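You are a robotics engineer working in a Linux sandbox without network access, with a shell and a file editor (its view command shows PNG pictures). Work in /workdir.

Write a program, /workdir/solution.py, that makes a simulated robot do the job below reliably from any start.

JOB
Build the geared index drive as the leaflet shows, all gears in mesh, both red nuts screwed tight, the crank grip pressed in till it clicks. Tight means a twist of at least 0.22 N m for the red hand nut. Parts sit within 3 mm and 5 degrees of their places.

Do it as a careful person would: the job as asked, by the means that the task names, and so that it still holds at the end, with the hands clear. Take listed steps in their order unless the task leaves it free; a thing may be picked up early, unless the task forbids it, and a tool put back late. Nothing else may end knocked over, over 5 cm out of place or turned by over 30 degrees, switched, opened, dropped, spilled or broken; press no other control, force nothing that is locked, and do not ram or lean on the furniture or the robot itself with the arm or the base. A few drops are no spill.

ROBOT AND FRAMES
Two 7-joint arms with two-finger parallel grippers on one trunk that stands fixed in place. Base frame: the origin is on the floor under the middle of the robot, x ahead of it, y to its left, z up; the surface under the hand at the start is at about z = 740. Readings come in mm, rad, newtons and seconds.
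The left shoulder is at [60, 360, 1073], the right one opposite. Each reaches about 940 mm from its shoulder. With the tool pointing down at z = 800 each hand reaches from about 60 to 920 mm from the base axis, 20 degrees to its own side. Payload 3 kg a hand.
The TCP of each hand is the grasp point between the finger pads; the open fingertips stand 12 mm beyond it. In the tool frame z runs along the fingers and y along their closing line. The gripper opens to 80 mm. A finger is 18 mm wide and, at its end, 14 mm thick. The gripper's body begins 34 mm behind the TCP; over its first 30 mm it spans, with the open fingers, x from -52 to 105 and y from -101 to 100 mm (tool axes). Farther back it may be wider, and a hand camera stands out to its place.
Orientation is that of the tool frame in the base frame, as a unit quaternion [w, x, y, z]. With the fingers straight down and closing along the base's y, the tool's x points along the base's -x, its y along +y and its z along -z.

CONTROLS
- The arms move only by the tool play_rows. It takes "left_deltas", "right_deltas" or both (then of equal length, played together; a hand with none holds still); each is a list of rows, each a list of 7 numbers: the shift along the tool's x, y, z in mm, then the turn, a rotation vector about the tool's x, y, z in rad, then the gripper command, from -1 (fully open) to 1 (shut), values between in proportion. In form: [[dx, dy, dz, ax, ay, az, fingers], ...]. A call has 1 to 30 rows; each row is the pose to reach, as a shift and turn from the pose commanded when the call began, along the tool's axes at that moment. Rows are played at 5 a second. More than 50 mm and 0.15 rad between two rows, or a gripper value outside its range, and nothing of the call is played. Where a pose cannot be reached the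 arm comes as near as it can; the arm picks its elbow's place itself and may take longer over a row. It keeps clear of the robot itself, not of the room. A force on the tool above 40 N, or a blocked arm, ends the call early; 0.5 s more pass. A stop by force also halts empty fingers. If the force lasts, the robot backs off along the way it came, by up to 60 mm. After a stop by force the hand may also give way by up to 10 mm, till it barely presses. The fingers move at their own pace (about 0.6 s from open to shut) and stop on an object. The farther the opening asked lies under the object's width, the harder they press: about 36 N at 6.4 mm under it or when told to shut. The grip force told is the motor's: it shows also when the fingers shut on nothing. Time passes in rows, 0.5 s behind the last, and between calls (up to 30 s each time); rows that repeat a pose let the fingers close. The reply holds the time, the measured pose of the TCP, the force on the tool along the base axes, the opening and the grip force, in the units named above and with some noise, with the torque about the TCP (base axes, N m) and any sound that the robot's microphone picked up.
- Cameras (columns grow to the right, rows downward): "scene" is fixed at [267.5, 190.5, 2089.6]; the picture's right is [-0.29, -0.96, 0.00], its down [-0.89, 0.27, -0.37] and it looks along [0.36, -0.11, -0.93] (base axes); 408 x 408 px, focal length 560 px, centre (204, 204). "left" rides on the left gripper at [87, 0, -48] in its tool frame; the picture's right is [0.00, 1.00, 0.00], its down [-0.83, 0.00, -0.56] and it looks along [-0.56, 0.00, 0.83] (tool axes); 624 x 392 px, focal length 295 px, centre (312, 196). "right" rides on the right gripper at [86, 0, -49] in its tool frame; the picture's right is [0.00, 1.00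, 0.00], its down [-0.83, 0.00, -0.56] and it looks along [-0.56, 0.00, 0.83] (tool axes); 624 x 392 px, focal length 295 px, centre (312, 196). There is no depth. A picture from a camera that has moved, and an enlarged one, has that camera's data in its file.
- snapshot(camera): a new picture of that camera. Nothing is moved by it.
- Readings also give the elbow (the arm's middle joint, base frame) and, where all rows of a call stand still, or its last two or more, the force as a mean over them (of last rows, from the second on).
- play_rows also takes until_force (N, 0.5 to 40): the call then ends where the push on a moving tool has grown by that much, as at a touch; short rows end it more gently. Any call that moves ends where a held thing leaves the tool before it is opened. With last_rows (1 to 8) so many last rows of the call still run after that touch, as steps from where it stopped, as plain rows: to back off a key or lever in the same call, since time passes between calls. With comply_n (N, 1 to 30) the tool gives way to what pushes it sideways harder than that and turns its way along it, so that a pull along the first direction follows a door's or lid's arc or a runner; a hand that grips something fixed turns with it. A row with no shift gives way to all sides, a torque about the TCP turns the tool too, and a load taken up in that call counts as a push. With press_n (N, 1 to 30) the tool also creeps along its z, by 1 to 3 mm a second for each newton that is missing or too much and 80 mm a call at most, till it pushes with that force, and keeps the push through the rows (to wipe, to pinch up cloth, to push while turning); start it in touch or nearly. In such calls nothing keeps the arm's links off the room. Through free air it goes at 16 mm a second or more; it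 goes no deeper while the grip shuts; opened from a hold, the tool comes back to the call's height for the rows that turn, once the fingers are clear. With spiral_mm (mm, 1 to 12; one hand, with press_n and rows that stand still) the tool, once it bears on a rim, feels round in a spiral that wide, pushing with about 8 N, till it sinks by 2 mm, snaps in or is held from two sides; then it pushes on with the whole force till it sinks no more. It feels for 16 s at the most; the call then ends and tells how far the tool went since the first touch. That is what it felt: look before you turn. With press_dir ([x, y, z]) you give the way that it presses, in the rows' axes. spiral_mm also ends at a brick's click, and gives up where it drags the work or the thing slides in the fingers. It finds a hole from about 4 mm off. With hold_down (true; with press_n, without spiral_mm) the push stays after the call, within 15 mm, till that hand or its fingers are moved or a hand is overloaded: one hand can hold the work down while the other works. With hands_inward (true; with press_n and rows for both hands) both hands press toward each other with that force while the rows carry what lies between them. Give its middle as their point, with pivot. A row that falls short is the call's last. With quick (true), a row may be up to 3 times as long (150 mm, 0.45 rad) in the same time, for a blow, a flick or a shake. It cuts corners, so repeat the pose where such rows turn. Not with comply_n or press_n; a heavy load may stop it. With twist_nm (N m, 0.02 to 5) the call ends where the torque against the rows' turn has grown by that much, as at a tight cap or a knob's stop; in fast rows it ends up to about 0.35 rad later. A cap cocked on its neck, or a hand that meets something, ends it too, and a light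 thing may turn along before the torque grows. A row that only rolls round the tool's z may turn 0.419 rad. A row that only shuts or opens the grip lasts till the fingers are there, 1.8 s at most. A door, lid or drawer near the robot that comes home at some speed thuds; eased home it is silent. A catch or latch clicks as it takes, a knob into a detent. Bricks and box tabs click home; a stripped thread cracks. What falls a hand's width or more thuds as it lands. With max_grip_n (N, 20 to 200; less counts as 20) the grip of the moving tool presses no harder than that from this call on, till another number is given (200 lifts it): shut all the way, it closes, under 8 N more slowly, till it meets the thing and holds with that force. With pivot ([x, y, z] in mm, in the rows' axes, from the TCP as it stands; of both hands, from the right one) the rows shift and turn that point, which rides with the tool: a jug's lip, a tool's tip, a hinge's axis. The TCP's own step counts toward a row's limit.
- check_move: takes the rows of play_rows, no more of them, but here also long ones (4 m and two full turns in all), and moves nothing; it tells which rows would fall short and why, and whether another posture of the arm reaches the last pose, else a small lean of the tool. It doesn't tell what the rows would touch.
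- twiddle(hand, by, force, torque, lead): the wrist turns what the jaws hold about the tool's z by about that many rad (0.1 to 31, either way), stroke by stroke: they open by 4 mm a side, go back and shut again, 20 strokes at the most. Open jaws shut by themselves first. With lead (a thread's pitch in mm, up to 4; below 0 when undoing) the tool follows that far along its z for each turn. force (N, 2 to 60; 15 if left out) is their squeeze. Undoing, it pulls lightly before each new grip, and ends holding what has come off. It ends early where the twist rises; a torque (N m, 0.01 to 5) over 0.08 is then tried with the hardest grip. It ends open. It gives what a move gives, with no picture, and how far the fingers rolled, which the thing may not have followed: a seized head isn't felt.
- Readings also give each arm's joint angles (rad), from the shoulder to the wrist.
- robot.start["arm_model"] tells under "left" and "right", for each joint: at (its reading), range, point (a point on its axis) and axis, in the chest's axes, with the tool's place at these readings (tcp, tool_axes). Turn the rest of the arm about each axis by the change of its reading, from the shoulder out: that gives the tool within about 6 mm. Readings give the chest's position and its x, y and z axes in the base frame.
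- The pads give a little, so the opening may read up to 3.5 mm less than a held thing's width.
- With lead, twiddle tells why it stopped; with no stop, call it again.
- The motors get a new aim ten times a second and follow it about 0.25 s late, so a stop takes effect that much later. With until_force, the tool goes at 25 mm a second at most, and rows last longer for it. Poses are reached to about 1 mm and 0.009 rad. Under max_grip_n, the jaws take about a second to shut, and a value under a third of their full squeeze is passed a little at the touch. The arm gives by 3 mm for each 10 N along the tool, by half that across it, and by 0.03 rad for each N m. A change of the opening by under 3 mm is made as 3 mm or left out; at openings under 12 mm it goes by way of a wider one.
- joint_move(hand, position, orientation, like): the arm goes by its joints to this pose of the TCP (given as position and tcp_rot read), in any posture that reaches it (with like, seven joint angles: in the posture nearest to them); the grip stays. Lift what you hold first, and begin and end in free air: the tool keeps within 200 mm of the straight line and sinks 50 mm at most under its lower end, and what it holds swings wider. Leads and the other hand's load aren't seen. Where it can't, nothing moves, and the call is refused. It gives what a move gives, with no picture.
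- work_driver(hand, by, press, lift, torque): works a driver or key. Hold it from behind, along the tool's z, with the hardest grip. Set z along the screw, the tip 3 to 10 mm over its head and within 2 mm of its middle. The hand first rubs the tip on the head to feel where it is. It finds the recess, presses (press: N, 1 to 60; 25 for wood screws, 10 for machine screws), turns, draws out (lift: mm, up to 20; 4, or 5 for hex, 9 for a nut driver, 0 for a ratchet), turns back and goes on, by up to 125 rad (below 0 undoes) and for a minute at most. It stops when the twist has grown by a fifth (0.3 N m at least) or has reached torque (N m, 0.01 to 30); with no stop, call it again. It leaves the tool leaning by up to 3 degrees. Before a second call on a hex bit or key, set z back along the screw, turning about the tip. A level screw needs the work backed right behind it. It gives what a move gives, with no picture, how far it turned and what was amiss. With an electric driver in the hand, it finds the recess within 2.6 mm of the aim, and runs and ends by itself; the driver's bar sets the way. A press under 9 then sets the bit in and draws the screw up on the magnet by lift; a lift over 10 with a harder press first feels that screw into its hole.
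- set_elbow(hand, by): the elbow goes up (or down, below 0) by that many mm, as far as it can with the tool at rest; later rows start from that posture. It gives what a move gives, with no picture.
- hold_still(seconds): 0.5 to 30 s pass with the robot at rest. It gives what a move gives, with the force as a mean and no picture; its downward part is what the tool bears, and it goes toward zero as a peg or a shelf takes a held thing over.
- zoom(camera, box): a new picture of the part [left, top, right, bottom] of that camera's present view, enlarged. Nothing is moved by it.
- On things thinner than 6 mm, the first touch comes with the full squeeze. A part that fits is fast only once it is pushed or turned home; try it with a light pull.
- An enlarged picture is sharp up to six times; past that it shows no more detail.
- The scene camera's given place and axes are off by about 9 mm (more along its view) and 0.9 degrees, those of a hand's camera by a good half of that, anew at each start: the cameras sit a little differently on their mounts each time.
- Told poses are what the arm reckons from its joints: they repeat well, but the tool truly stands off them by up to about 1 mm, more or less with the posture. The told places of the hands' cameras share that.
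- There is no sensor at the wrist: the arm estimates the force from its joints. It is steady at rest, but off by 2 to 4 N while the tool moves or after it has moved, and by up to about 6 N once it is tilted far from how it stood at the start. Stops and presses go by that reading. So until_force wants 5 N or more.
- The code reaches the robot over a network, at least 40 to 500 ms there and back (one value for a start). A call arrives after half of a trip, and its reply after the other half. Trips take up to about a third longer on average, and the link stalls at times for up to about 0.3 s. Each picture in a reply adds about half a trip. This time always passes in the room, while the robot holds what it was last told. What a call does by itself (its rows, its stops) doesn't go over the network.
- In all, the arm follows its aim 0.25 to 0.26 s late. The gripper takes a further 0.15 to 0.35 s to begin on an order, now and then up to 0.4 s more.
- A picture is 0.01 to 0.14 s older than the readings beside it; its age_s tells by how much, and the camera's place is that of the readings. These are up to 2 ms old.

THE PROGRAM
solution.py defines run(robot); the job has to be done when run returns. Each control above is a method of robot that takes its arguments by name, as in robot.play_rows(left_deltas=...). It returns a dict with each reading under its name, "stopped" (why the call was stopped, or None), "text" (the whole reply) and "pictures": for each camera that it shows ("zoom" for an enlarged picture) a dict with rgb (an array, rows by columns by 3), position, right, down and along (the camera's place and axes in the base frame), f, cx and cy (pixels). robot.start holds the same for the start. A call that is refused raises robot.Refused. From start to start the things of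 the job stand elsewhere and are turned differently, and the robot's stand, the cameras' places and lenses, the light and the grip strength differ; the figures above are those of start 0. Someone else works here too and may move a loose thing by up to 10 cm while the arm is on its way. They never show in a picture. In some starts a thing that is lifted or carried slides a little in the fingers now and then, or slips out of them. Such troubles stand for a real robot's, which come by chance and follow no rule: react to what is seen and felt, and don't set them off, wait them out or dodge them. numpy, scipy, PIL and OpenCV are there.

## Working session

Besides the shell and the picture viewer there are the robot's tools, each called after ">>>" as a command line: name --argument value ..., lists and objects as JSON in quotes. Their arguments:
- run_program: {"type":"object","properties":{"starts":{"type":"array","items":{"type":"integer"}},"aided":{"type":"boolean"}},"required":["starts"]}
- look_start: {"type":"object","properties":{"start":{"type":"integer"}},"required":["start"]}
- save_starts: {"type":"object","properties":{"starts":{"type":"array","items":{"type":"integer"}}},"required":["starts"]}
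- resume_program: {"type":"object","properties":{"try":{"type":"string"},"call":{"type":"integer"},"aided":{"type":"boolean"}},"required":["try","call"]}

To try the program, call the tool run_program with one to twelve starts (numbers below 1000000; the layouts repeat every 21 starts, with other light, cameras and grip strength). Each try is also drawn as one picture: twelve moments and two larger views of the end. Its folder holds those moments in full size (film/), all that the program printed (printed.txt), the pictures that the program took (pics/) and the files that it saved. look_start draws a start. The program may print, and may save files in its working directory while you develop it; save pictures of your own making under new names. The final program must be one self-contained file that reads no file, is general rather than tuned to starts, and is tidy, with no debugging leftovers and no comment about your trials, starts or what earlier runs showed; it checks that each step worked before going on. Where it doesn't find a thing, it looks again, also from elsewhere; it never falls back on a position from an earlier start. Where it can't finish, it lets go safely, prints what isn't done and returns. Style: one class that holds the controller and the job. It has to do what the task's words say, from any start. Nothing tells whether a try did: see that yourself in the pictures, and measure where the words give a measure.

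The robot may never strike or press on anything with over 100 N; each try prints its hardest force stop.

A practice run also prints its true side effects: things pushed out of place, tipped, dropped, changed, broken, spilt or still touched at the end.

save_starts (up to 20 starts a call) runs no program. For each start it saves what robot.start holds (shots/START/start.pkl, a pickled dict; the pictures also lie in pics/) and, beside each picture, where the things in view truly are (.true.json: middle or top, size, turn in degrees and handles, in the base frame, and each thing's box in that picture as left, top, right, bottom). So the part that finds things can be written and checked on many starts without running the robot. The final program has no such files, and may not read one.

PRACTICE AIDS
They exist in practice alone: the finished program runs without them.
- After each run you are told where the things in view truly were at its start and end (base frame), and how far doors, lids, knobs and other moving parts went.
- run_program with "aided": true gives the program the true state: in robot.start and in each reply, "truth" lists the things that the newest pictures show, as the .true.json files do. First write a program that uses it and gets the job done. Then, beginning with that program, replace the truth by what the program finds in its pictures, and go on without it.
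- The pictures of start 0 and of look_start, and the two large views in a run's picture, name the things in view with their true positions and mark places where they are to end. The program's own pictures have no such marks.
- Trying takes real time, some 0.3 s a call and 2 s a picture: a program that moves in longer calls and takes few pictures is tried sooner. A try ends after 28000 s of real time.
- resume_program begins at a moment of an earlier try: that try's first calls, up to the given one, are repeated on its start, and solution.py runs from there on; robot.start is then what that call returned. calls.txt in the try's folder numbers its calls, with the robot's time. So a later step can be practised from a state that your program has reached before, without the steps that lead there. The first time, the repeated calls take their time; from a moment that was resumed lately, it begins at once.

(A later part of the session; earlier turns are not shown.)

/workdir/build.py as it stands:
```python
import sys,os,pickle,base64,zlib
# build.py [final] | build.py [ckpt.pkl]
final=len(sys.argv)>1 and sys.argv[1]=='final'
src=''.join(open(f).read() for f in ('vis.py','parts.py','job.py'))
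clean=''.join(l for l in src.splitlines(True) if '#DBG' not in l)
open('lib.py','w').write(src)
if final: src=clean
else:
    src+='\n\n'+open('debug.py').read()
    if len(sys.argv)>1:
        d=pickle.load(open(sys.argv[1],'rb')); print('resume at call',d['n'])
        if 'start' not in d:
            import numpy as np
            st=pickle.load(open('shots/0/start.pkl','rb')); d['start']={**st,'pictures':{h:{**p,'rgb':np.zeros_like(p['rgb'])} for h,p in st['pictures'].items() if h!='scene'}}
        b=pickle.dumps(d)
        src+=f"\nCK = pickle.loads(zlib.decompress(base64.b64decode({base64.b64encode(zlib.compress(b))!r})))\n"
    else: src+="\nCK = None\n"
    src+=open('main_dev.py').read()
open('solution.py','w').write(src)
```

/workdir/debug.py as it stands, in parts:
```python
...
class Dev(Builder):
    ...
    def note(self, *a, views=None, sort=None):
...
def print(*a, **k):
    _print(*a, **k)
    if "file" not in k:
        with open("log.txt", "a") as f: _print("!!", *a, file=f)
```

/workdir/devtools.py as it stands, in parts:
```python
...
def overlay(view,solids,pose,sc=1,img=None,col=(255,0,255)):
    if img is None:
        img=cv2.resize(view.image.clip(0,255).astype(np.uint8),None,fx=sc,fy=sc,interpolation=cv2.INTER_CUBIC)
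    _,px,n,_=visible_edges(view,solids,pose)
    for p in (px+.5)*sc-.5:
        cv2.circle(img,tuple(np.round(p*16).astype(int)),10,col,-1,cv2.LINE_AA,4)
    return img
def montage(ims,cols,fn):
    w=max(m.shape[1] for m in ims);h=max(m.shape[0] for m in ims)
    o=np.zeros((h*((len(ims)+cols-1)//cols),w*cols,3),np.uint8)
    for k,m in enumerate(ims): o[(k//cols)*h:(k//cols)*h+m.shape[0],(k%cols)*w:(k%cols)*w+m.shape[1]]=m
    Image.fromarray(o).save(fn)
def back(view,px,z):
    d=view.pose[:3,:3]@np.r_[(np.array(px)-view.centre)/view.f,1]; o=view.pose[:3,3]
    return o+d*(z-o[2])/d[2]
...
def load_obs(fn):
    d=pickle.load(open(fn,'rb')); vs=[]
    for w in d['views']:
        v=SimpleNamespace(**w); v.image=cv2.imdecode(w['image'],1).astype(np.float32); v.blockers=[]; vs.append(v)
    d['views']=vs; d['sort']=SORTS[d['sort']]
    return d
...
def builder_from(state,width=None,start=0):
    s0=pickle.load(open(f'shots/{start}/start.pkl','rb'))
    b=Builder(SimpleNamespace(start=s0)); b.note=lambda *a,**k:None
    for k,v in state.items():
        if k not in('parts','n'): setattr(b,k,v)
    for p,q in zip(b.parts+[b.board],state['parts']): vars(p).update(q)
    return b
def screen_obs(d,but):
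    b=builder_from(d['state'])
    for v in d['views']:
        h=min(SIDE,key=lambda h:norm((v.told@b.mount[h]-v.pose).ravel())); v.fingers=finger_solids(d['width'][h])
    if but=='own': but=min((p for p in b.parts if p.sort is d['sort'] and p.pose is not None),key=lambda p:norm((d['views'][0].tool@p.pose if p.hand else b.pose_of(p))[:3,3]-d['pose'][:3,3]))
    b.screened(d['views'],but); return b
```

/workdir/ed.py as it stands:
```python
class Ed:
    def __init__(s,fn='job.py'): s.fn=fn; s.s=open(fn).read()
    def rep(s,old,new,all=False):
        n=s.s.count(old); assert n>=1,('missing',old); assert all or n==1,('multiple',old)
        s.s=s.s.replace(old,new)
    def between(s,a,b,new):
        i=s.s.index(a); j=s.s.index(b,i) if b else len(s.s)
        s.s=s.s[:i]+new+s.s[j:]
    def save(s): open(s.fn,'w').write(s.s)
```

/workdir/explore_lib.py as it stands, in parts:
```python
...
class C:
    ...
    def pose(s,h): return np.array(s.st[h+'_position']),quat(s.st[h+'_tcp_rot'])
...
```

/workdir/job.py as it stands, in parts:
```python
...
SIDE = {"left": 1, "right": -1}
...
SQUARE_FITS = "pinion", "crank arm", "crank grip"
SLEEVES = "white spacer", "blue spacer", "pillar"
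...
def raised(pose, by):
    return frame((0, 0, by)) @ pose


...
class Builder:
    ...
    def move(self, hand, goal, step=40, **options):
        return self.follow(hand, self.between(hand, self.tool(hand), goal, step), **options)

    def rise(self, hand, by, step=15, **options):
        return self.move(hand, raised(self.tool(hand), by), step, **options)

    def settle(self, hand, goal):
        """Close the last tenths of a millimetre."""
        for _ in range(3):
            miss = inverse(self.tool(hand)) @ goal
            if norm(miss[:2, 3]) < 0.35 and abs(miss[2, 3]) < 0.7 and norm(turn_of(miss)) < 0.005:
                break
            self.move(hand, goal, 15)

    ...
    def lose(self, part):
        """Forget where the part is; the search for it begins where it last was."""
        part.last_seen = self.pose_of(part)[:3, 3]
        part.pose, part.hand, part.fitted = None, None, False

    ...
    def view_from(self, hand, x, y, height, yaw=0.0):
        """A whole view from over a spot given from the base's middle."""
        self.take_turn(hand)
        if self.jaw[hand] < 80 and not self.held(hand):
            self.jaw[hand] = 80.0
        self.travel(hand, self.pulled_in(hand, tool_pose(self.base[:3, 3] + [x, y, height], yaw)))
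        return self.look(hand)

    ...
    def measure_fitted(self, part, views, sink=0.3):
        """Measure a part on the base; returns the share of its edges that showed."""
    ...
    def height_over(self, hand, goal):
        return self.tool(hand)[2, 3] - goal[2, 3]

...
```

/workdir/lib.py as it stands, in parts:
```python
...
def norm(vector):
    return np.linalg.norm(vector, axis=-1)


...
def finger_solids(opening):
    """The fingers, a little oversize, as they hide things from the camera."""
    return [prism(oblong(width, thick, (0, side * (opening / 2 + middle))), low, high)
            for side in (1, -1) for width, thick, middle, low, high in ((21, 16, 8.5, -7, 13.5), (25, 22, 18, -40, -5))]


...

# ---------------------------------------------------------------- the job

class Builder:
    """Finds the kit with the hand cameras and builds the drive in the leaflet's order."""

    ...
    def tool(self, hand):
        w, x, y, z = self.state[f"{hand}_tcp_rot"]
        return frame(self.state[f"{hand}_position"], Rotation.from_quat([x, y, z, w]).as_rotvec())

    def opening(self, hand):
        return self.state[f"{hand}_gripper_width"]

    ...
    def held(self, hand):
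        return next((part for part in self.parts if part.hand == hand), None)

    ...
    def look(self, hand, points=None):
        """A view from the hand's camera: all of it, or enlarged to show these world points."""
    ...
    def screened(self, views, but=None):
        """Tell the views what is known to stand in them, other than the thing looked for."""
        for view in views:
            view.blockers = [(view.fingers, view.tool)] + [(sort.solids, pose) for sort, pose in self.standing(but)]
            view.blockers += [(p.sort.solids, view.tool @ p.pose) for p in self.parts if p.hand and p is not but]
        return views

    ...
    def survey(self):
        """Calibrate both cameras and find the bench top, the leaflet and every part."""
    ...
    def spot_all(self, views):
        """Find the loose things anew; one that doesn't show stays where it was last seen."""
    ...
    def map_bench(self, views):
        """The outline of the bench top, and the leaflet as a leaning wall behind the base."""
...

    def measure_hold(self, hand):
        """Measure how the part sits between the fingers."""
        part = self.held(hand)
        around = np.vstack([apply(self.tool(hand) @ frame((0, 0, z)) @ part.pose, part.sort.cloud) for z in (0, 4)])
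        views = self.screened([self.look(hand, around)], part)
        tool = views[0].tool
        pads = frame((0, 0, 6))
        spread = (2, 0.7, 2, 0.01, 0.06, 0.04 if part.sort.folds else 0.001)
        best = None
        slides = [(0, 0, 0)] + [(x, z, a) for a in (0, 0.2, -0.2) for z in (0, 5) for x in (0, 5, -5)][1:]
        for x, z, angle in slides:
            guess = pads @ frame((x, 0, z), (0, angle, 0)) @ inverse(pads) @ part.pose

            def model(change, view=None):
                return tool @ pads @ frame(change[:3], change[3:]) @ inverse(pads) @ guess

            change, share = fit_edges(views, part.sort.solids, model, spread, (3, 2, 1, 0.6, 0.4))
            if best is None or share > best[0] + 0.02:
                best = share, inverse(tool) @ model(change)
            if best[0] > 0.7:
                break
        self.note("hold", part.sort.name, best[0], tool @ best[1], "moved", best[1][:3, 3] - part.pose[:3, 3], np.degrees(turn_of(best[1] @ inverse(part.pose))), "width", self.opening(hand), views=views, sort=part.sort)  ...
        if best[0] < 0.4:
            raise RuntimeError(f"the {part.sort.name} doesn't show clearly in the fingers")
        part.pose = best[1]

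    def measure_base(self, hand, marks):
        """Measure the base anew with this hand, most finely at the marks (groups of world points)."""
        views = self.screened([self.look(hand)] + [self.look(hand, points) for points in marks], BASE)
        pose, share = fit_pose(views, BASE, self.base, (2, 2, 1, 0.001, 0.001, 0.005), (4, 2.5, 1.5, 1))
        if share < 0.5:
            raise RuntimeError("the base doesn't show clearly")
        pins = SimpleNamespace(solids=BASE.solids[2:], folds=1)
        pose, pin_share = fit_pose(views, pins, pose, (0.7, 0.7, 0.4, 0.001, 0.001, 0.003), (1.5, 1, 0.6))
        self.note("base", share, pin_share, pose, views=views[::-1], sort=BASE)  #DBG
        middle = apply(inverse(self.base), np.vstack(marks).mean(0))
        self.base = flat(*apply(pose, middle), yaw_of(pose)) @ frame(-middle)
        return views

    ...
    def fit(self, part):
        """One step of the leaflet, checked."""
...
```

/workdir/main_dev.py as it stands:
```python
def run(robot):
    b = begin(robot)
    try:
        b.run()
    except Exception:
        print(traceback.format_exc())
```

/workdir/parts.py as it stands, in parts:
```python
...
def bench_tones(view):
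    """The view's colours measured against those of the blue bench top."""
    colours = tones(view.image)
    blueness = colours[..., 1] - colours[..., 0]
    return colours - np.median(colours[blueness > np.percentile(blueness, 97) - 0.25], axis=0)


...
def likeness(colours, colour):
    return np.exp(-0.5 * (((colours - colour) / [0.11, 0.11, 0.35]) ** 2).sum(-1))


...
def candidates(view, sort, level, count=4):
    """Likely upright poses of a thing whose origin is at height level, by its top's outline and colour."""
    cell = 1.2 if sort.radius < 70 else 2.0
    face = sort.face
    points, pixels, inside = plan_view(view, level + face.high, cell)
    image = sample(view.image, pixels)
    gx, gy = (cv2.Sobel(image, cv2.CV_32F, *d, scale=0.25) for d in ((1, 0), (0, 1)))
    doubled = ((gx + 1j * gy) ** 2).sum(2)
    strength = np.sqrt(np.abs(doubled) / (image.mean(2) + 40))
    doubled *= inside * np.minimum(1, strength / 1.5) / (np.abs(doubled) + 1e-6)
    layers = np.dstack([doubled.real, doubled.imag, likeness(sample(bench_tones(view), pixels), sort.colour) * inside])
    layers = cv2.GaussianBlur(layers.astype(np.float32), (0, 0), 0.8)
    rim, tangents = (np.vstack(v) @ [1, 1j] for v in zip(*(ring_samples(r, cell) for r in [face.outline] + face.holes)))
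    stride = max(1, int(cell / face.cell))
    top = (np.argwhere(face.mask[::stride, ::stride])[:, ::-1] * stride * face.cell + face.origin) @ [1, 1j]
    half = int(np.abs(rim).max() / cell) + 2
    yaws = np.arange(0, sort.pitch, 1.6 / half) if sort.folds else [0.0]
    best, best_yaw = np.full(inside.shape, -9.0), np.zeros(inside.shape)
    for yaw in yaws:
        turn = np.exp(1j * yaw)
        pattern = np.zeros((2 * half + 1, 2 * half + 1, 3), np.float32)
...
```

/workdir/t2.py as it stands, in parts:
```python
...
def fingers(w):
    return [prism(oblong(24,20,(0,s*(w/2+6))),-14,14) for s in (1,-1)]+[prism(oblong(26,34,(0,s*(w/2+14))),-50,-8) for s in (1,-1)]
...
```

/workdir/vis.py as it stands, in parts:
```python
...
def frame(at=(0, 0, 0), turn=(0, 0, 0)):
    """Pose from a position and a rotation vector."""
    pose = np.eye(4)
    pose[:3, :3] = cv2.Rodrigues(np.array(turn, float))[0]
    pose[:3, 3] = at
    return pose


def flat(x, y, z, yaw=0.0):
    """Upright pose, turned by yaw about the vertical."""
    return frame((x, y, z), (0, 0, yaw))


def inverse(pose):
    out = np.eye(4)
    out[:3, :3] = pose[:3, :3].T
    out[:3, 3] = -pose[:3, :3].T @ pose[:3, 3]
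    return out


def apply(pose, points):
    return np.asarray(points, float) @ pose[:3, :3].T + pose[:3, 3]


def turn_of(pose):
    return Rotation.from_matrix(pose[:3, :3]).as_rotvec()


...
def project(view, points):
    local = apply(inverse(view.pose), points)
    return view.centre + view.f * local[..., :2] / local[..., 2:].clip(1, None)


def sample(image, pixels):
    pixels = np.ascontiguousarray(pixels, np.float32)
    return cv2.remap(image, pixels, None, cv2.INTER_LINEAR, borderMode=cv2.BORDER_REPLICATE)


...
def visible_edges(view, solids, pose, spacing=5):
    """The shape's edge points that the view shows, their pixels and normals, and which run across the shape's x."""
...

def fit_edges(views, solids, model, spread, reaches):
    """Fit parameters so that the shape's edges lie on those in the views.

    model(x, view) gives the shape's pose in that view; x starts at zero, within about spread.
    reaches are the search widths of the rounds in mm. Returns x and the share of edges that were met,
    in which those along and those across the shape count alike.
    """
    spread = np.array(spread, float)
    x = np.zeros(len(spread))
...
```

View /workdir/start0/pics/000_left.png

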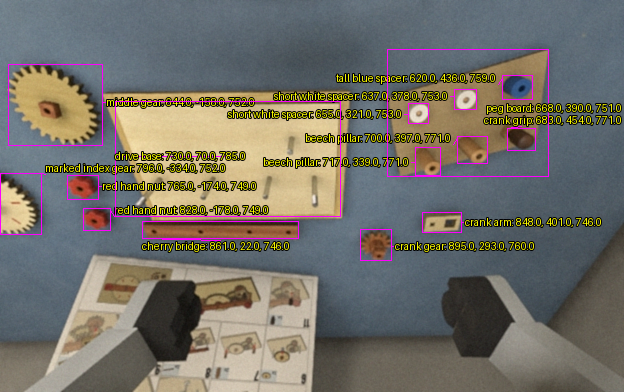

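```bash
cd /workdir && python3 build.py && cat > t17.py <<'E'
from devtools import *
import sys,re,time
NAMES={'short white spacer':'white spacer','tall blue spacer':'blue spacer','walnut pinion':'pinion','marked index gear':'index gear','beech pillar':'pillar','cherry bridge':'bridge','red hand nut':'nut','drive base':'base'}
def truth(fn,line=-1):
    T={}
    for l in open(fn):
        cur={}
        for m in re.finditer(r'([a-z ]+) \[([-\d.]+), ([-\d.]+), ([-\d.]+)\] y(-?\d+) t(\d+)',l.split(' ',1)[1]):
            cur.setdefault(NAMES.get(m[1].strip(),m[1].strip()),[]).append([float(v) for v in m.groups()[1:]])
        for k,v in cur.items():
            if len(v)>=len(T.get(k,[])): T[k]=v
    return T
def load_survey(s):
    d=pickle.load(open(f'runs/016_start{s}/survey.pkl','rb')); vs=[]
    for w in d['views']:
        v=SimpleNamespace(**w); v.image=cv2.imdecode(w['image'],1).astype(np.float32); v.blockers=[]; v.fingers=finger_solids(80); vs.append(v)
    b=builder_from(d['state']); return b,vs,truth(f'runs/016_start{s}/truth.txt')
if __name__=='__main__':
  for s in map(int,sys.argv[1:]):
    b,vs,T=load_survey(s)
    for p in b.parts+[b.board]: p.pose=None
    b.bench=None; b.leaflet=np.zeros((0,3))
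    spots={}
    b.note=lambda *a,**k: spots.__setitem__(a[1],a[2]) if a[0]=='spot' else None
    t=time.time(); b.spot_all(vs); b.map_bench(vs); t=time.time()-t
    out=[]
    for p in b.parts+[b.board]:
        n=p.sort.name
        if p.pose is None: out.append(f'{n}:MISSING'); continue
        e=min(norm(p.pose[:2,3]-np.array(q[:2])) for q in T[n])
        m=[mm for mm,at in spots[n] if norm(at[:2]-p.pose[:2,3])<2]
        false=[mm for mm,at in spots[n] if min(norm(at[:2]-np.array(q[:2])) for q in T[n])>10]
        out.append(f"{n[:7]}:{e:.1f}/{max(m,default=0):.2f}"+(f"(F{max(false):.2f})" if false else '')+('!!!' if e>4 else ''))
    print(s,len(vs),f'{t:.0f}s',' '.join(out),flush=True)
E
(python3 t17.py 21 22 23 24 25 26 > /tmp/a.txt 2>&1 & OMP_NUM_THREADS=1 python3 t17.py 27 28 29 30 31 32 > /tmp/b.txt 2>&1; wait); cat /tmp/a.txt /tmp/b.txt
```

```text
21 10 60s white s:0.7/0.87 white s:1.3/0.80 blue sp:1.2/0.87 middle :2.1/0.92 crank g:0.3/0.90 pinion:1.5/0.84 index g:3.0/0.95 pillar:1.0/0.90 pillar:0.6/0.72 bridge:1.7/0.94(F0.52) nut:2.7/0.77 nut:1.1/0.75 crank a:1.4/0.90 crank g:1.0/0.79 peg boa:0.8/0.97(F0.66)
22 10 63s white s:0.8/0.89(F0.51) white s:0.6/0.88(F0.51) blue sp:0.6/0.75 middle :0.3/0.94 crank g:0.5/0.94 pinion:1.0/0.86 index g:1.3/0.95 pillar:0.3/0.94 pillar:0.3/0.93 bridge:0.9/0.91(F0.57) nut:1.6/0.73 nut:2.1/0.71 crank a:0.4/0.91 crank g:1.5/0.92 peg boa:0.6/0.89(F0.55)
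23 10 60s white s:0.9/0.92 white s:1.1/0.84 blue sp:0.7/0.94 middle :0.5/0.91 crank g:2.2/0.90 pinion:0.4/0.84 index g:0.3/0.94 pillar:1.1/0.89 pillar:0.5/0.88 bridge:0.8/0.93(F0.54) nut:0.4/0.82 nut:1.3/0.64 crank a:0.7/0.94 crank g:1.8/0.73 peg boa:0.2/0.97(F0.82)
24 10 62s white s:0.7/0.87 white s:1.2/0.82 blue sp:1.5/0.74 middle :3.6/0.88 crank g:0.8/0.84 pinion:2.3/0.77 index g:3.8/0.94 pillar:1.8/0.92 pillar:1.7/0.66 bridge:1.8/0.94(F0.70) nut:7.2/0.69!!! nut:2.1/0.63 crank a:3.7/0.81 crank g:0.3/0.85 peg boa:1.1/0.96
25 10 61s white s:0.9/0.94 white s:0.3/0.88 blue sp:0.9/0.92 middle :1.9/0.94 crank g:0.8/0.91 pinion:1.6/0.74 index g:2.8/0.90 pillar:0.5/0.96 pillar:0.9/0.89 bridge:0.7/0.93(F0.56) nut:3.4/0.65 nut:1.5/0.60 crank a:1.7/0.86 crank g:0.4/0.80 peg boa:0.4/0.95
26 10 66s white s:0.6/0.89 white s:0.9/0.84 blue sp:0.6/0.95 middle :1.7/0.92 crank g:1.1/0.91 pinion:1.3/0.90 index g:2.0/0.94 pillar:1.4/0.95 pillar:0.8/0.85 bridge:0.9/0.98(F0.68) nut:0.9/0.78 nut:2.6/0.73 crank a:1.7/0.92 crank g:1.5/0.82 peg boa:0.2/0.97(F0.59)
27 10 60s white s:0.7/0.83 white s:0.8/0.81 blue sp:0.6/0.67 middle :0.4/0.88 crank g:0.5/0.89 pinion:2.2/0.82(F0.51) index g:2.9/0.90 pillar:0.8/0.90 pillar:0.6/0.89 bridge:1.7/0.95 nut:2.5/0.73 nut:0.3/0.63 crank a:1.0/0.89 crank g:0.9/0.81 peg boa:1.1/0.96(F0.57)
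28 10 63s white s:0.9/0.89 white s:0.6/0.86 blue sp:0.6/0.75 middle :2.2/0.92 crank g:0.6/0.95 pinion:0.2/0.91(F0.63) index g:1.3/0.93 pillar:0.1/0.96 pillar:0.5/0.93 bridge:1.1/0.95(F0.60) nut:0.9/0.73 nut:0.6/0.65 crank a:1.1/0.89 crank g:1.2/0.88 peg boa:1.0/0.93
29 10 59s white s:0.8/0.86 white s:0.5/0.83 blue sp:0.5/0.80 middle :1.0/0.92 crank g:3.6/0.91 pinion:1.5/0.83 index g:1.8/0.95 pillar:1.3/0.92 pillar:0.4/0.71 bridge:0.7/0.88(F0.74) nut:0.5/0.73 nut:2.2/0.65 crank a:0.7/0.91 crank g:0.4/0.70 peg boa:0.4/0.94(F0.57)
30 10 60s white s:0.6/0.82 white s:0.4/0.81 blue sp:0.4/0.86 middle :1.1/0.87 crank g:1.0/0.89 pinion:0.2/0.73 index g:0.3/0.87 pillar:0.2/0.94 pillar:0.5/0.84 bridge:1.7/0.93 nut:0.5/0.78 nut:2.1/0.62 crank a:0.4/0.95 crank g:0.3/0.81 peg boa:0.7/0.97(F0.56)
31 10 62s white s:0.9/0.90 white s:0.6/0.90 blue sp:0.4/0.95 middle :1.2/0.93 crank g:0.9/0.87 pinion:0.5/0.89 index g:1.2/0.96 pillar:1.1/0.94 pillar:1.5/0.90 bridge:0.8/0.94(F0.80) nut:0.7/0.79 nut:1.0/0.73 crank a:0.8/0.92 crank g:0.9/0.93 peg boa:0.5/0.97(F0.51)
32 10 66s white s:1.0/0.79 white s:1.1/0.79 blue sp:0.7/0.70 middle :0.8/0.95 crank g:1.1/0.84 pinion:0.2/0.83 index g:0.5/0.97 pillar:0.4/0.90 pillar:0.9/0.84 bridge:2.4/0.85(F0.74) nut:0.8/0.71 nut:2.6/0.68 crank a:1.0/0.93 crank g:1.2/0.80 peg boa:0.7/0.97(F0.67)
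```

```bash
cd /workdir && python3 - <<'E'
from ed import Ed
e=Ed('parts.py')
e.rep('''    image = sample(view.image, pixels)
    gx, gy = (cv2.Sobel(image, cv2.CV_32F, *d, scale=0.25) for d in ((1, 0), (0, 1)))
    doubled = ((gx + 1j * gy) ** 2).sum(2)
    strength = np.sqrt(np.abs(doubled) / (image.mean(2) + 40))
    doubled *= inside * np.minimum(1, strength / 1.5) / (np.abs(doubled) + 1e-6)
    layers = np.dstack([doubled.real, doubled.imag, likeness(sample(bench_tones(view), pixels), sort.colour) * inside])
    layers = cv2.GaussianBlur(layers.astype(np.float32), (0, 0), 0.8)
''','''    layers = np.dstack([edge_field(sample(view.image, pixels)), likeness(sample(bench_tones(view), pixels), sort.colour)])
    layers = cv2.GaussianBlur(np.float32(layers * inside[..., None]), (0, 0), 0.8)
''')
e.save()
e=Ed('vis.py')
e.rep('''def fit_edges(views,''','''def edge_field(image):
    """The direction of the edge at each pixel as a doubled angle (cosine, sine), fading where the edge is weak."""
    gx, gy = (cv2.Sobel(image, cv2.CV_32F, *d, scale=0.25) for d in ((1, 0), (0, 1)))
    doubled = ((gx + 1j * gy) ** 2).sum(2)
    strength = np.sqrt(np.abs(doubled) / (image.mean(2) + 40))
    doubled *= np.minimum(1, strength / 1.5) / (np.abs(doubled) + 1e-6)
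    return np.float32(np.dstack([doubled.real, doubled.imag]))


def likely_poses(view, solids, poses, shifts, count):
    """Of all the poses, each moved by all the shifts, those whose edges suit the picture best."""
    scale = min(1.0, 1.5 * norm(poses[0][:3, 3] - view.pose[:3, 3]) / view.f)
    small = cv2.resize(view.image, None, fx=scale, fy=scale, interpolation=cv2.INTER_AREA)
    field = cv2.GaussianBlur(edge_field(small), (0, 0), 0.8)
    found = []
    for pose in poses:
        points, _, normals, _ = visible_edges(view, solids, pose, 2 / scale)
        if len(points) > 8:
            pixels = (project(view, apply(pose, points) + shifts[:, None]) + 0.5) * scale - 0.5
            scores = ((sample(field, pixels) @ [1, 1j]) * (normals @ [1, -1j]) ** 2).real.sum(1) / (len(points) + 20)
            found.append((scores.max(), frame(shifts[scores.argmax()]) @ pose))
    return [pose for _, pose in sorted(found, key=lambda f: -f[0])[:count]]


def fit_edges(views,''')
e.save()
e=Ed()
e.between('''    def measure_hold(self, hand):''','''    def measure_base(self''','''    def measure_hold(self, hand):
        """Measure how the part sits between the fingers; returns whether it showed."""
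        part = self.held(hand)
        around = np.vstack([apply(self.tool(hand) @ frame((0, 0, z)) @ part.pose, part.sort.cloud) for z in (0, 4)])
        view = self.screened([self.look(hand, around)], part)[0]
        pose, share = fit_held(view, part.sort, view.tool @ part.pose)
        if share < 0.7:
            view = self.screened([self.look(hand, np.vstack([around + d for d in np.diag([14, 14, -8])] + [around - 14]))], part)[0]
            fits = [fit_held(view, part.sort, guess) for guess in slipped_poses(view, part.sort, part.pose)]
            pose, share = max([(pose, share + 0.03)] + fits, key=lambda fit: fit[1])
        self.note("hold", part.sort.name, share, pose, "moved", (inverse(view.tool) @ pose)[:3, 3] - part.pose[:3, 3], np.degrees(turn_of(inverse(view.tool) @ pose @ inverse(part.pose))), "width", self.opening(hand), views=[view], sort=part.sort)  #DBG
        if share > 0.45:
            part.pose = inverse(view.tool) @ pose
        return share > 0.45

''')
e.rep('''

# ---------------------------------------------------------------- the job
''','''

def fit_held(view, sort, pose):
    """Refine the pose of a part between the pads, which leave it free to slide and swivel."""
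    pads = view.tool @ frame((0, 0, 6))
    hold = inverse(pads) @ pose

    def model(change, _=None):
        return pads @ frame(change[:3], change[3:]) @ hold

    spread = (2, 0.7, 2, 0.01, 0.06, 0.04 if sort.folds else 0.001)
    change, share = fit_edges([view], sort.solids, model, spread, (3, 2, 1, 0.6, 0.4))
    return model(change), share


def slipped_poses(view, sort, hold):
    """Likely poses of a part that has slid, swivelled or turned in the fingers."""
    pads = frame((0, 0, 6))
    swivels = np.linspace(-1, 1, 21) * min(0.7, 14 / sort.radius)
    turns = np.linspace(-1, 1, 11) * min(0.35, 10 / sort.radius) if sort.folds else [0]
    poses = [view.tool @ pads @ frame(turn=(0, a, 0)) @ inverse(pads) @ hold @ flat(0, 0, 0, b)
             for a, b in product(swivels, turns)]
    shifts = np.array(list(product(range(-11, 12), [0], range(-5, 13)))) @ view.tool[:3, :3].T
    return likely_poses(view, sort.solids, poses, shifts, 8)


# ---------------------------------------------------------------- the job
''')
e.save()
E
python3 build.py && cat > t18.py <<'E'
from devtools import *
import time,glob
ims=[]
for fn in ['runs/015_start1/o005.pkl','runs/015_start1/o006.pkl','runs/015_start2/o033.pkl']:
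    d=load_obs(fn); b=screen_obs(d,'own'); v=d['views'][0]
    part=next(p for p in b.parts if p.hand)
    t=time.time(); gs=slipped_poses(v,d['sort'],part.pose); t1=time.time()-t
    fits=[fit_held(v,d['sort'],g) for g in gs]
    print(fn,d['tag'],f'{t1:.1f}s {time.time()-t:.1f}s',fit_held(v,d['sort'],v.tool@part.pose)[1])
    for p,s in fits: print('  ',round(s,2),(inverse(v.tool)@p)[:3,3]-part.pose[:3,3],np.degrees(turn_of(inverse(v.tool)@p@inverse(part.pose))))
    ims.append(overlay(v,d['sort'].solids,max(fits,key=lambda f:f[1])[0]))
montage(ims,2,'pics/hold.png')
E
python3 t18.py
```

```text
runs/015_start1/o005.pkl hold 0.1s 0.4s 0.24083857197104208
   0.33 [14.712  0.185 -7.45 ] [-0.132 37.486 -0.042]
   0.34 [15.224  0.248 -7.79 ] [-0.116 37.394 -0.041]
   0.31 [10.345  0.049 -5.906] [ 0.113 29.135  0.028]
   0.45 [0.571 0.593 0.196] [ 0.271 25.841  0.056]
   0.23 [6.631 0.089 8.842] [ 0.082 36.643  0.023]
   0.43 [ 6.04   0.875 -4.444] [ 0.031 21.567  0.006]
   0.42 [ 4.482  0.795 -4.345] [ 0.032 17.775  0.005]
   0.42 [ 3.174  0.865 -4.463] [ 0.073 12.87   0.008]
runs/015_start1/o006.pkl hold 0.1s 0.4s 0.23544016469920137
   0.38 [ 9.637  0.046 -6.361] [ 0.212 28.559  0.052]
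   0.5 [ 4.122  0.716 -2.571] [ 0.273 24.723  0.057]
   0.22 [15.69   0.063 -8.04 ] [ 0.218 36.825  0.069]
   0.39 [ 4.925 -0.399 -3.009] [ 0.181 31.073  0.051]
   0.4 [-4.159  0.132  3.174] [ 0.284 22.814  0.049]
   0.26 [10.551  0.096 -4.53 ] [ 0.005 38.261  0.002]
   0.3 [ 5.016 -0.343 -5.007] [ 0.061 17.243  0.008]
   0.34 [ 2.79   0.408 -5.088] [-0.141  8.671 -0.014]
runs/015_start2/o033.pkl hold 5.8s 6.3s 0.2852601256502049
   0.78 [ 1.108  0.652 -0.558] [1.015 0.205 3.255]
   0.83 [ 1.112  0.643 -0.574] [-1.581  0.329 -8.467]
   0.78 [ 1.109  0.652 -0.559] [1.015 0.205 3.255]
   0.83 [ 1.112  0.643 -0.574] [-1.582  0.329 -8.467]
   0.83 [ 1.112  0.643 -0.574] [-1.582  0.329 -8.467]
   0.78 [ 1.107  0.652 -0.558] [1.015 0.204 3.255]
   0.83 [ 1.112  0.643 -0.574] [-1.578  0.329 -8.466]
   0.83 [ 1.112  0.643 -0.574] [-1.579  0.329 -8.466]
```

View /workdir/pics/hold.png

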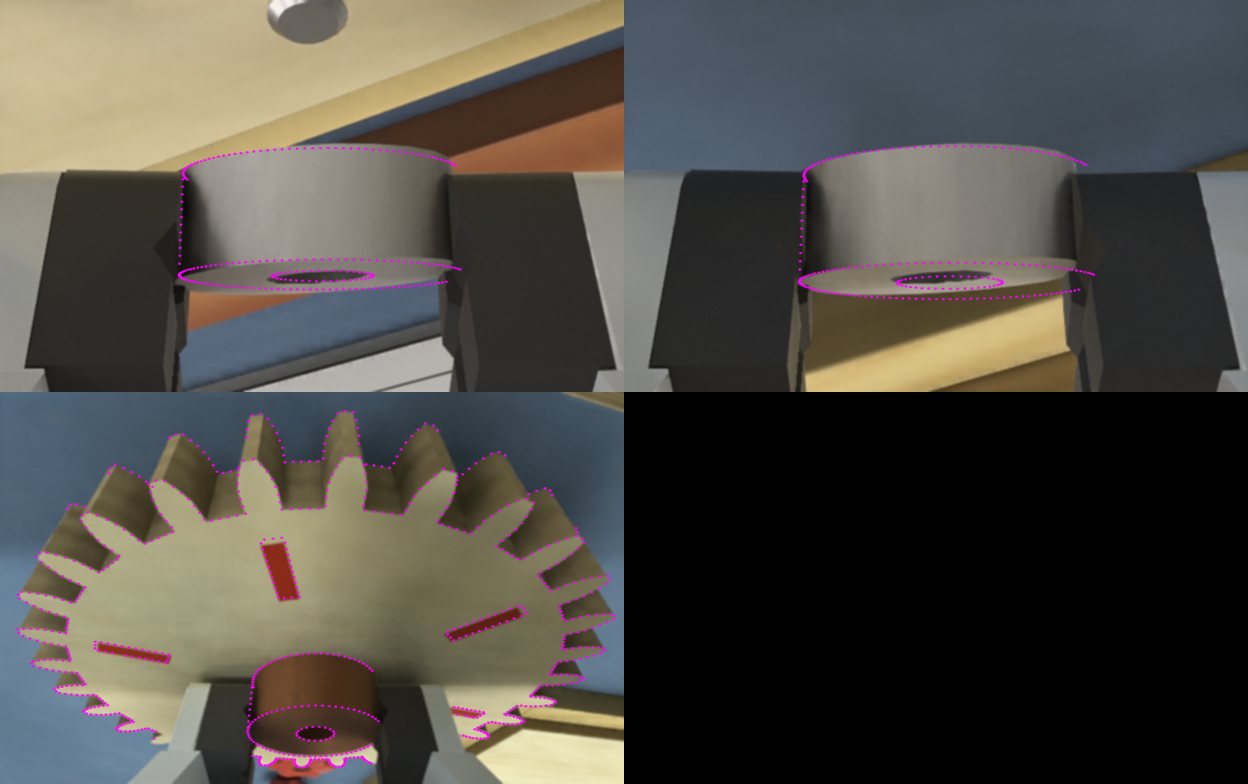

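```bash
cd /workdir && python3 - <<'E'
from ed import Ed
e=Ed()
e.rep('''def fit_held(view, sort, pose):''','''def fit_held(view, sort, pose, rock=0.01):''')
e.rep('''    spread = (2, 0.7, 2, 0.01, 0.06, 0.04 if sort.folds else 0.001)''','''    spread = (2, 0.7, 2, rock, 0.06, 0.04 if sort.folds else 0.001)''')
e.rep('''            view = self.screened([self.look(hand, np.vstack([around + d for d in np.diag([14, 14, -8])] + [around - 14]))], part)[0]
            fits = [fit_held(view, part.sort, guess) for guess in slipped_poses(view, part.sort, part.pose)]
''','''            view = self.screened([self.look(hand, np.vstack([around + (9, 9, 0), around - 9]))], part)[0]
            fits = [fit_held(view, part.sort, guess, 0.05) for guess in slipped_poses(view, part.sort, part.pose)]
''')
e.rep('''    def settle(self, hand, goal):
        """Close the last tenths of a millimetre."""
        for _ in range(3):
            miss = inverse(self.tool(hand)) @ goal
            if norm(miss[:2, 3]) < 0.35 and abs(miss[2, 3]) < 0.7 and norm(turn_of(miss)) < 0.005:
                break
            self.move(hand, goal, 15)
''','''    def close_in(self, hand, goal, heights, **options):
        """Sink toward goal by way of these heights, mending the place each time; the joints stick if they go back."""
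        for height in heights:
            tool, aim = self.tool(hand), raised(goal, height)
            if norm(turn_of(inverse(tool) @ aim)) < 0.009:
                aim[:3, :3] = tool[:3, :3]
            if self.move(hand, aim, 5 if options else 10, **options):
                break
            self.note("  close", height, self.tool(hand)[:3, 3] - goal[:3, 3], np.degrees(turn_of(self.tool(hand) @ inverse(goal))))  #DBG
''')
e.rep('''        self.move(hand, raised(goal, over - 8), 15)
        self.move(hand, raised(goal, 3), 5, until_force=9)
        if self.height_over(hand, goal) > 5.5:
            self.lose(part)
            self.rise(hand, over)
            raise RuntimeError(f"the fingers met something over the {part.sort.name}")
        self.settle(hand, raised(goal, 3))
        if self.move(hand, goal, 1.5, until_force=6):
''','''        self.move(hand, raised(goal, over - 8), 15)
        self.close_in(hand, goal, (10, 3), until_force=9)
        if self.height_over(hand, goal) > 5.5:
            self.lose(part)
            self.rise(hand, over)
            raise RuntimeError(f"the fingers met something over the {part.sort.name}")
        if self.rise(hand, -self.height_over(hand, goal), 1.5, until_force=6):
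''')
e.rep('''        self.measure_hold(hand)
        goal, short = self.aim(hand, part)
        self.move(hand, raised(goal, clear + 8), 15)
        self.move(hand, raised(goal, entry + 3), 8)
        self.settle(hand, raised(goal, entry + 3))
''','''        if not self.measure_hold(hand):
            raise RuntimeError(f"the {part.sort.name} doesn't show clearly in the fingers")
        goal, short = self.aim(hand, part)
        self.move(hand, raised(goal, clear + 12), 15)
        self.close_in(hand, goal, (entry + 7, entry + 4.5, entry + 2.5))
''')
e.rep('''            self.rise(hand, (short or -1) - self.height_over(hand, goal), 2.5, until_force=9)
''','''            if attempt or not self.rise(hand, -6, 1, until_force=7):
                self.rise(hand, (short or -1) - self.height_over(hand, goal), 2.5, until_force=9)
''')
e.rep('''        if part.mate and self.measure_fitted(part.mate, views) < 0.45:
''','''        if part.mate and self.measure_fitted(part.mate, views) < 0.45 and part.sort.name in SQUARE_FITS:
''')
e.rep('''        self.note("lens", hand, change[:3, 3], np.degrees(turn_of(change)))  #DBG
''','')
e.rep('''        places = [("left", -70, 0, 0), ("left", -70, 290, 0), ("left", 60, 280, 0), ("left", 50, 60, 0),
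                  ("right", -70, -300, 0), ("right", 50, -280, 0), ("left", -190, 0, 0), ("left", 0, 100, -2.6),
                  ("left", -50, 400, 1.0), ("right", -50, -400, -1.0)]
''','''        places = [(hand, x, y, 0) for hand in SIDE for x, y in VIEW_SPOTS[hand]]
        places += [("left", 0, 100, -2.6), ("left", -50, 400, 1.0), ("right", -50, -400, -1.0)]
''')
e.rep('''        spots = ((50, -280), (-70, -320), (-190, -320)) if hand == "right" else (
            (-190, 0), (50, 60), (60, 280), (-70, 290), (-190, 290))
        return [self.view_from(hand, x, y, 215) for x, y in spots]
''','''        return [self.view_from(hand, x, y, 215) for x, y in VIEW_SPOTS[hand]]
''')
e.rep('''ON_BOARD = *SLEEVES, "crank grip"
''','''ON_BOARD = *SLEEVES, "crank grip"
VIEW_SPOTS = {"left": ((-190, 0), (50, 60), (60, 280), (-70, 290), (-190, 290)),
              "right": ((50, -280), (-70, -320), (-190, -320))}
''')
e.save()
E
sed -i 's/fit_held(v,d\[.sort.\],g)/fit_held(v,d["sort"],g,0.05)/' t18.py; python3 build.py && python3 t18.py | awk '/hold/{print; next} {print | "sort -r | head -6"}'; grep -n "settle" job.py
```

```text
runs/015_start1/o005.pkl hold 0.1s 0.4s 0.24083857197104208
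   0.88 [ 2.511 -0.331 -1.135] [ 3.418 25.069  0.728]
   0.88 [ 2.199 -0.292 -0.933] [ 3.46  25.043  0.737]
   0.83 [ 1.112  0.643 -0.574] [-1.579  0.329 -8.466]
   0.83 [ 1.112  0.643 -0.574] [-1.579  0.329 -8.466]
   0.83 [ 1.112  0.643 -0.574] [-1.579  0.329 -8.465]
   0.83 [ 1.11   0.643 -0.573] [-1.579  0.329 -8.466]
runs/015_start1/o006.pkl hold 0.1s 0.4s 0.23544016469920137
runs/015_start2/o033.pkl hold 6.1s 6.6s 0.2852601256502049
```

```bash
cd /workdir && python3 - <<'E'
from ed import Ed
e=Ed()
e.rep('''        for height in heights:
            tool, aim = self.tool(hand), raised(goal, height)
            if norm(turn_of(inverse(tool) @ aim)) < 0.009:
                aim[:3, :3] = tool[:3, :3]
''','''        foot = frame(self.held(hand).pose[:3, 3] if self.held(hand) else (0, 0, 0))
        for height in heights:
            aim = raised(goal, height)
            askew = turn_of(inverse(aim) @ self.tool(hand))
            if norm(askew) < 0.009:
                aim = aim @ foot @ frame(turn=askew) @ inverse(foot)
''')
e.rep('''self.note("  close", height, self.tool(hand)[:3, 3] - goal[:3, 3],''','''self.note("  close", height, (self.tool(hand) @ foot - goal @ foot)[:3, 3],''')
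e.save()
E
python3 build.py
```

```text
(no output)
```

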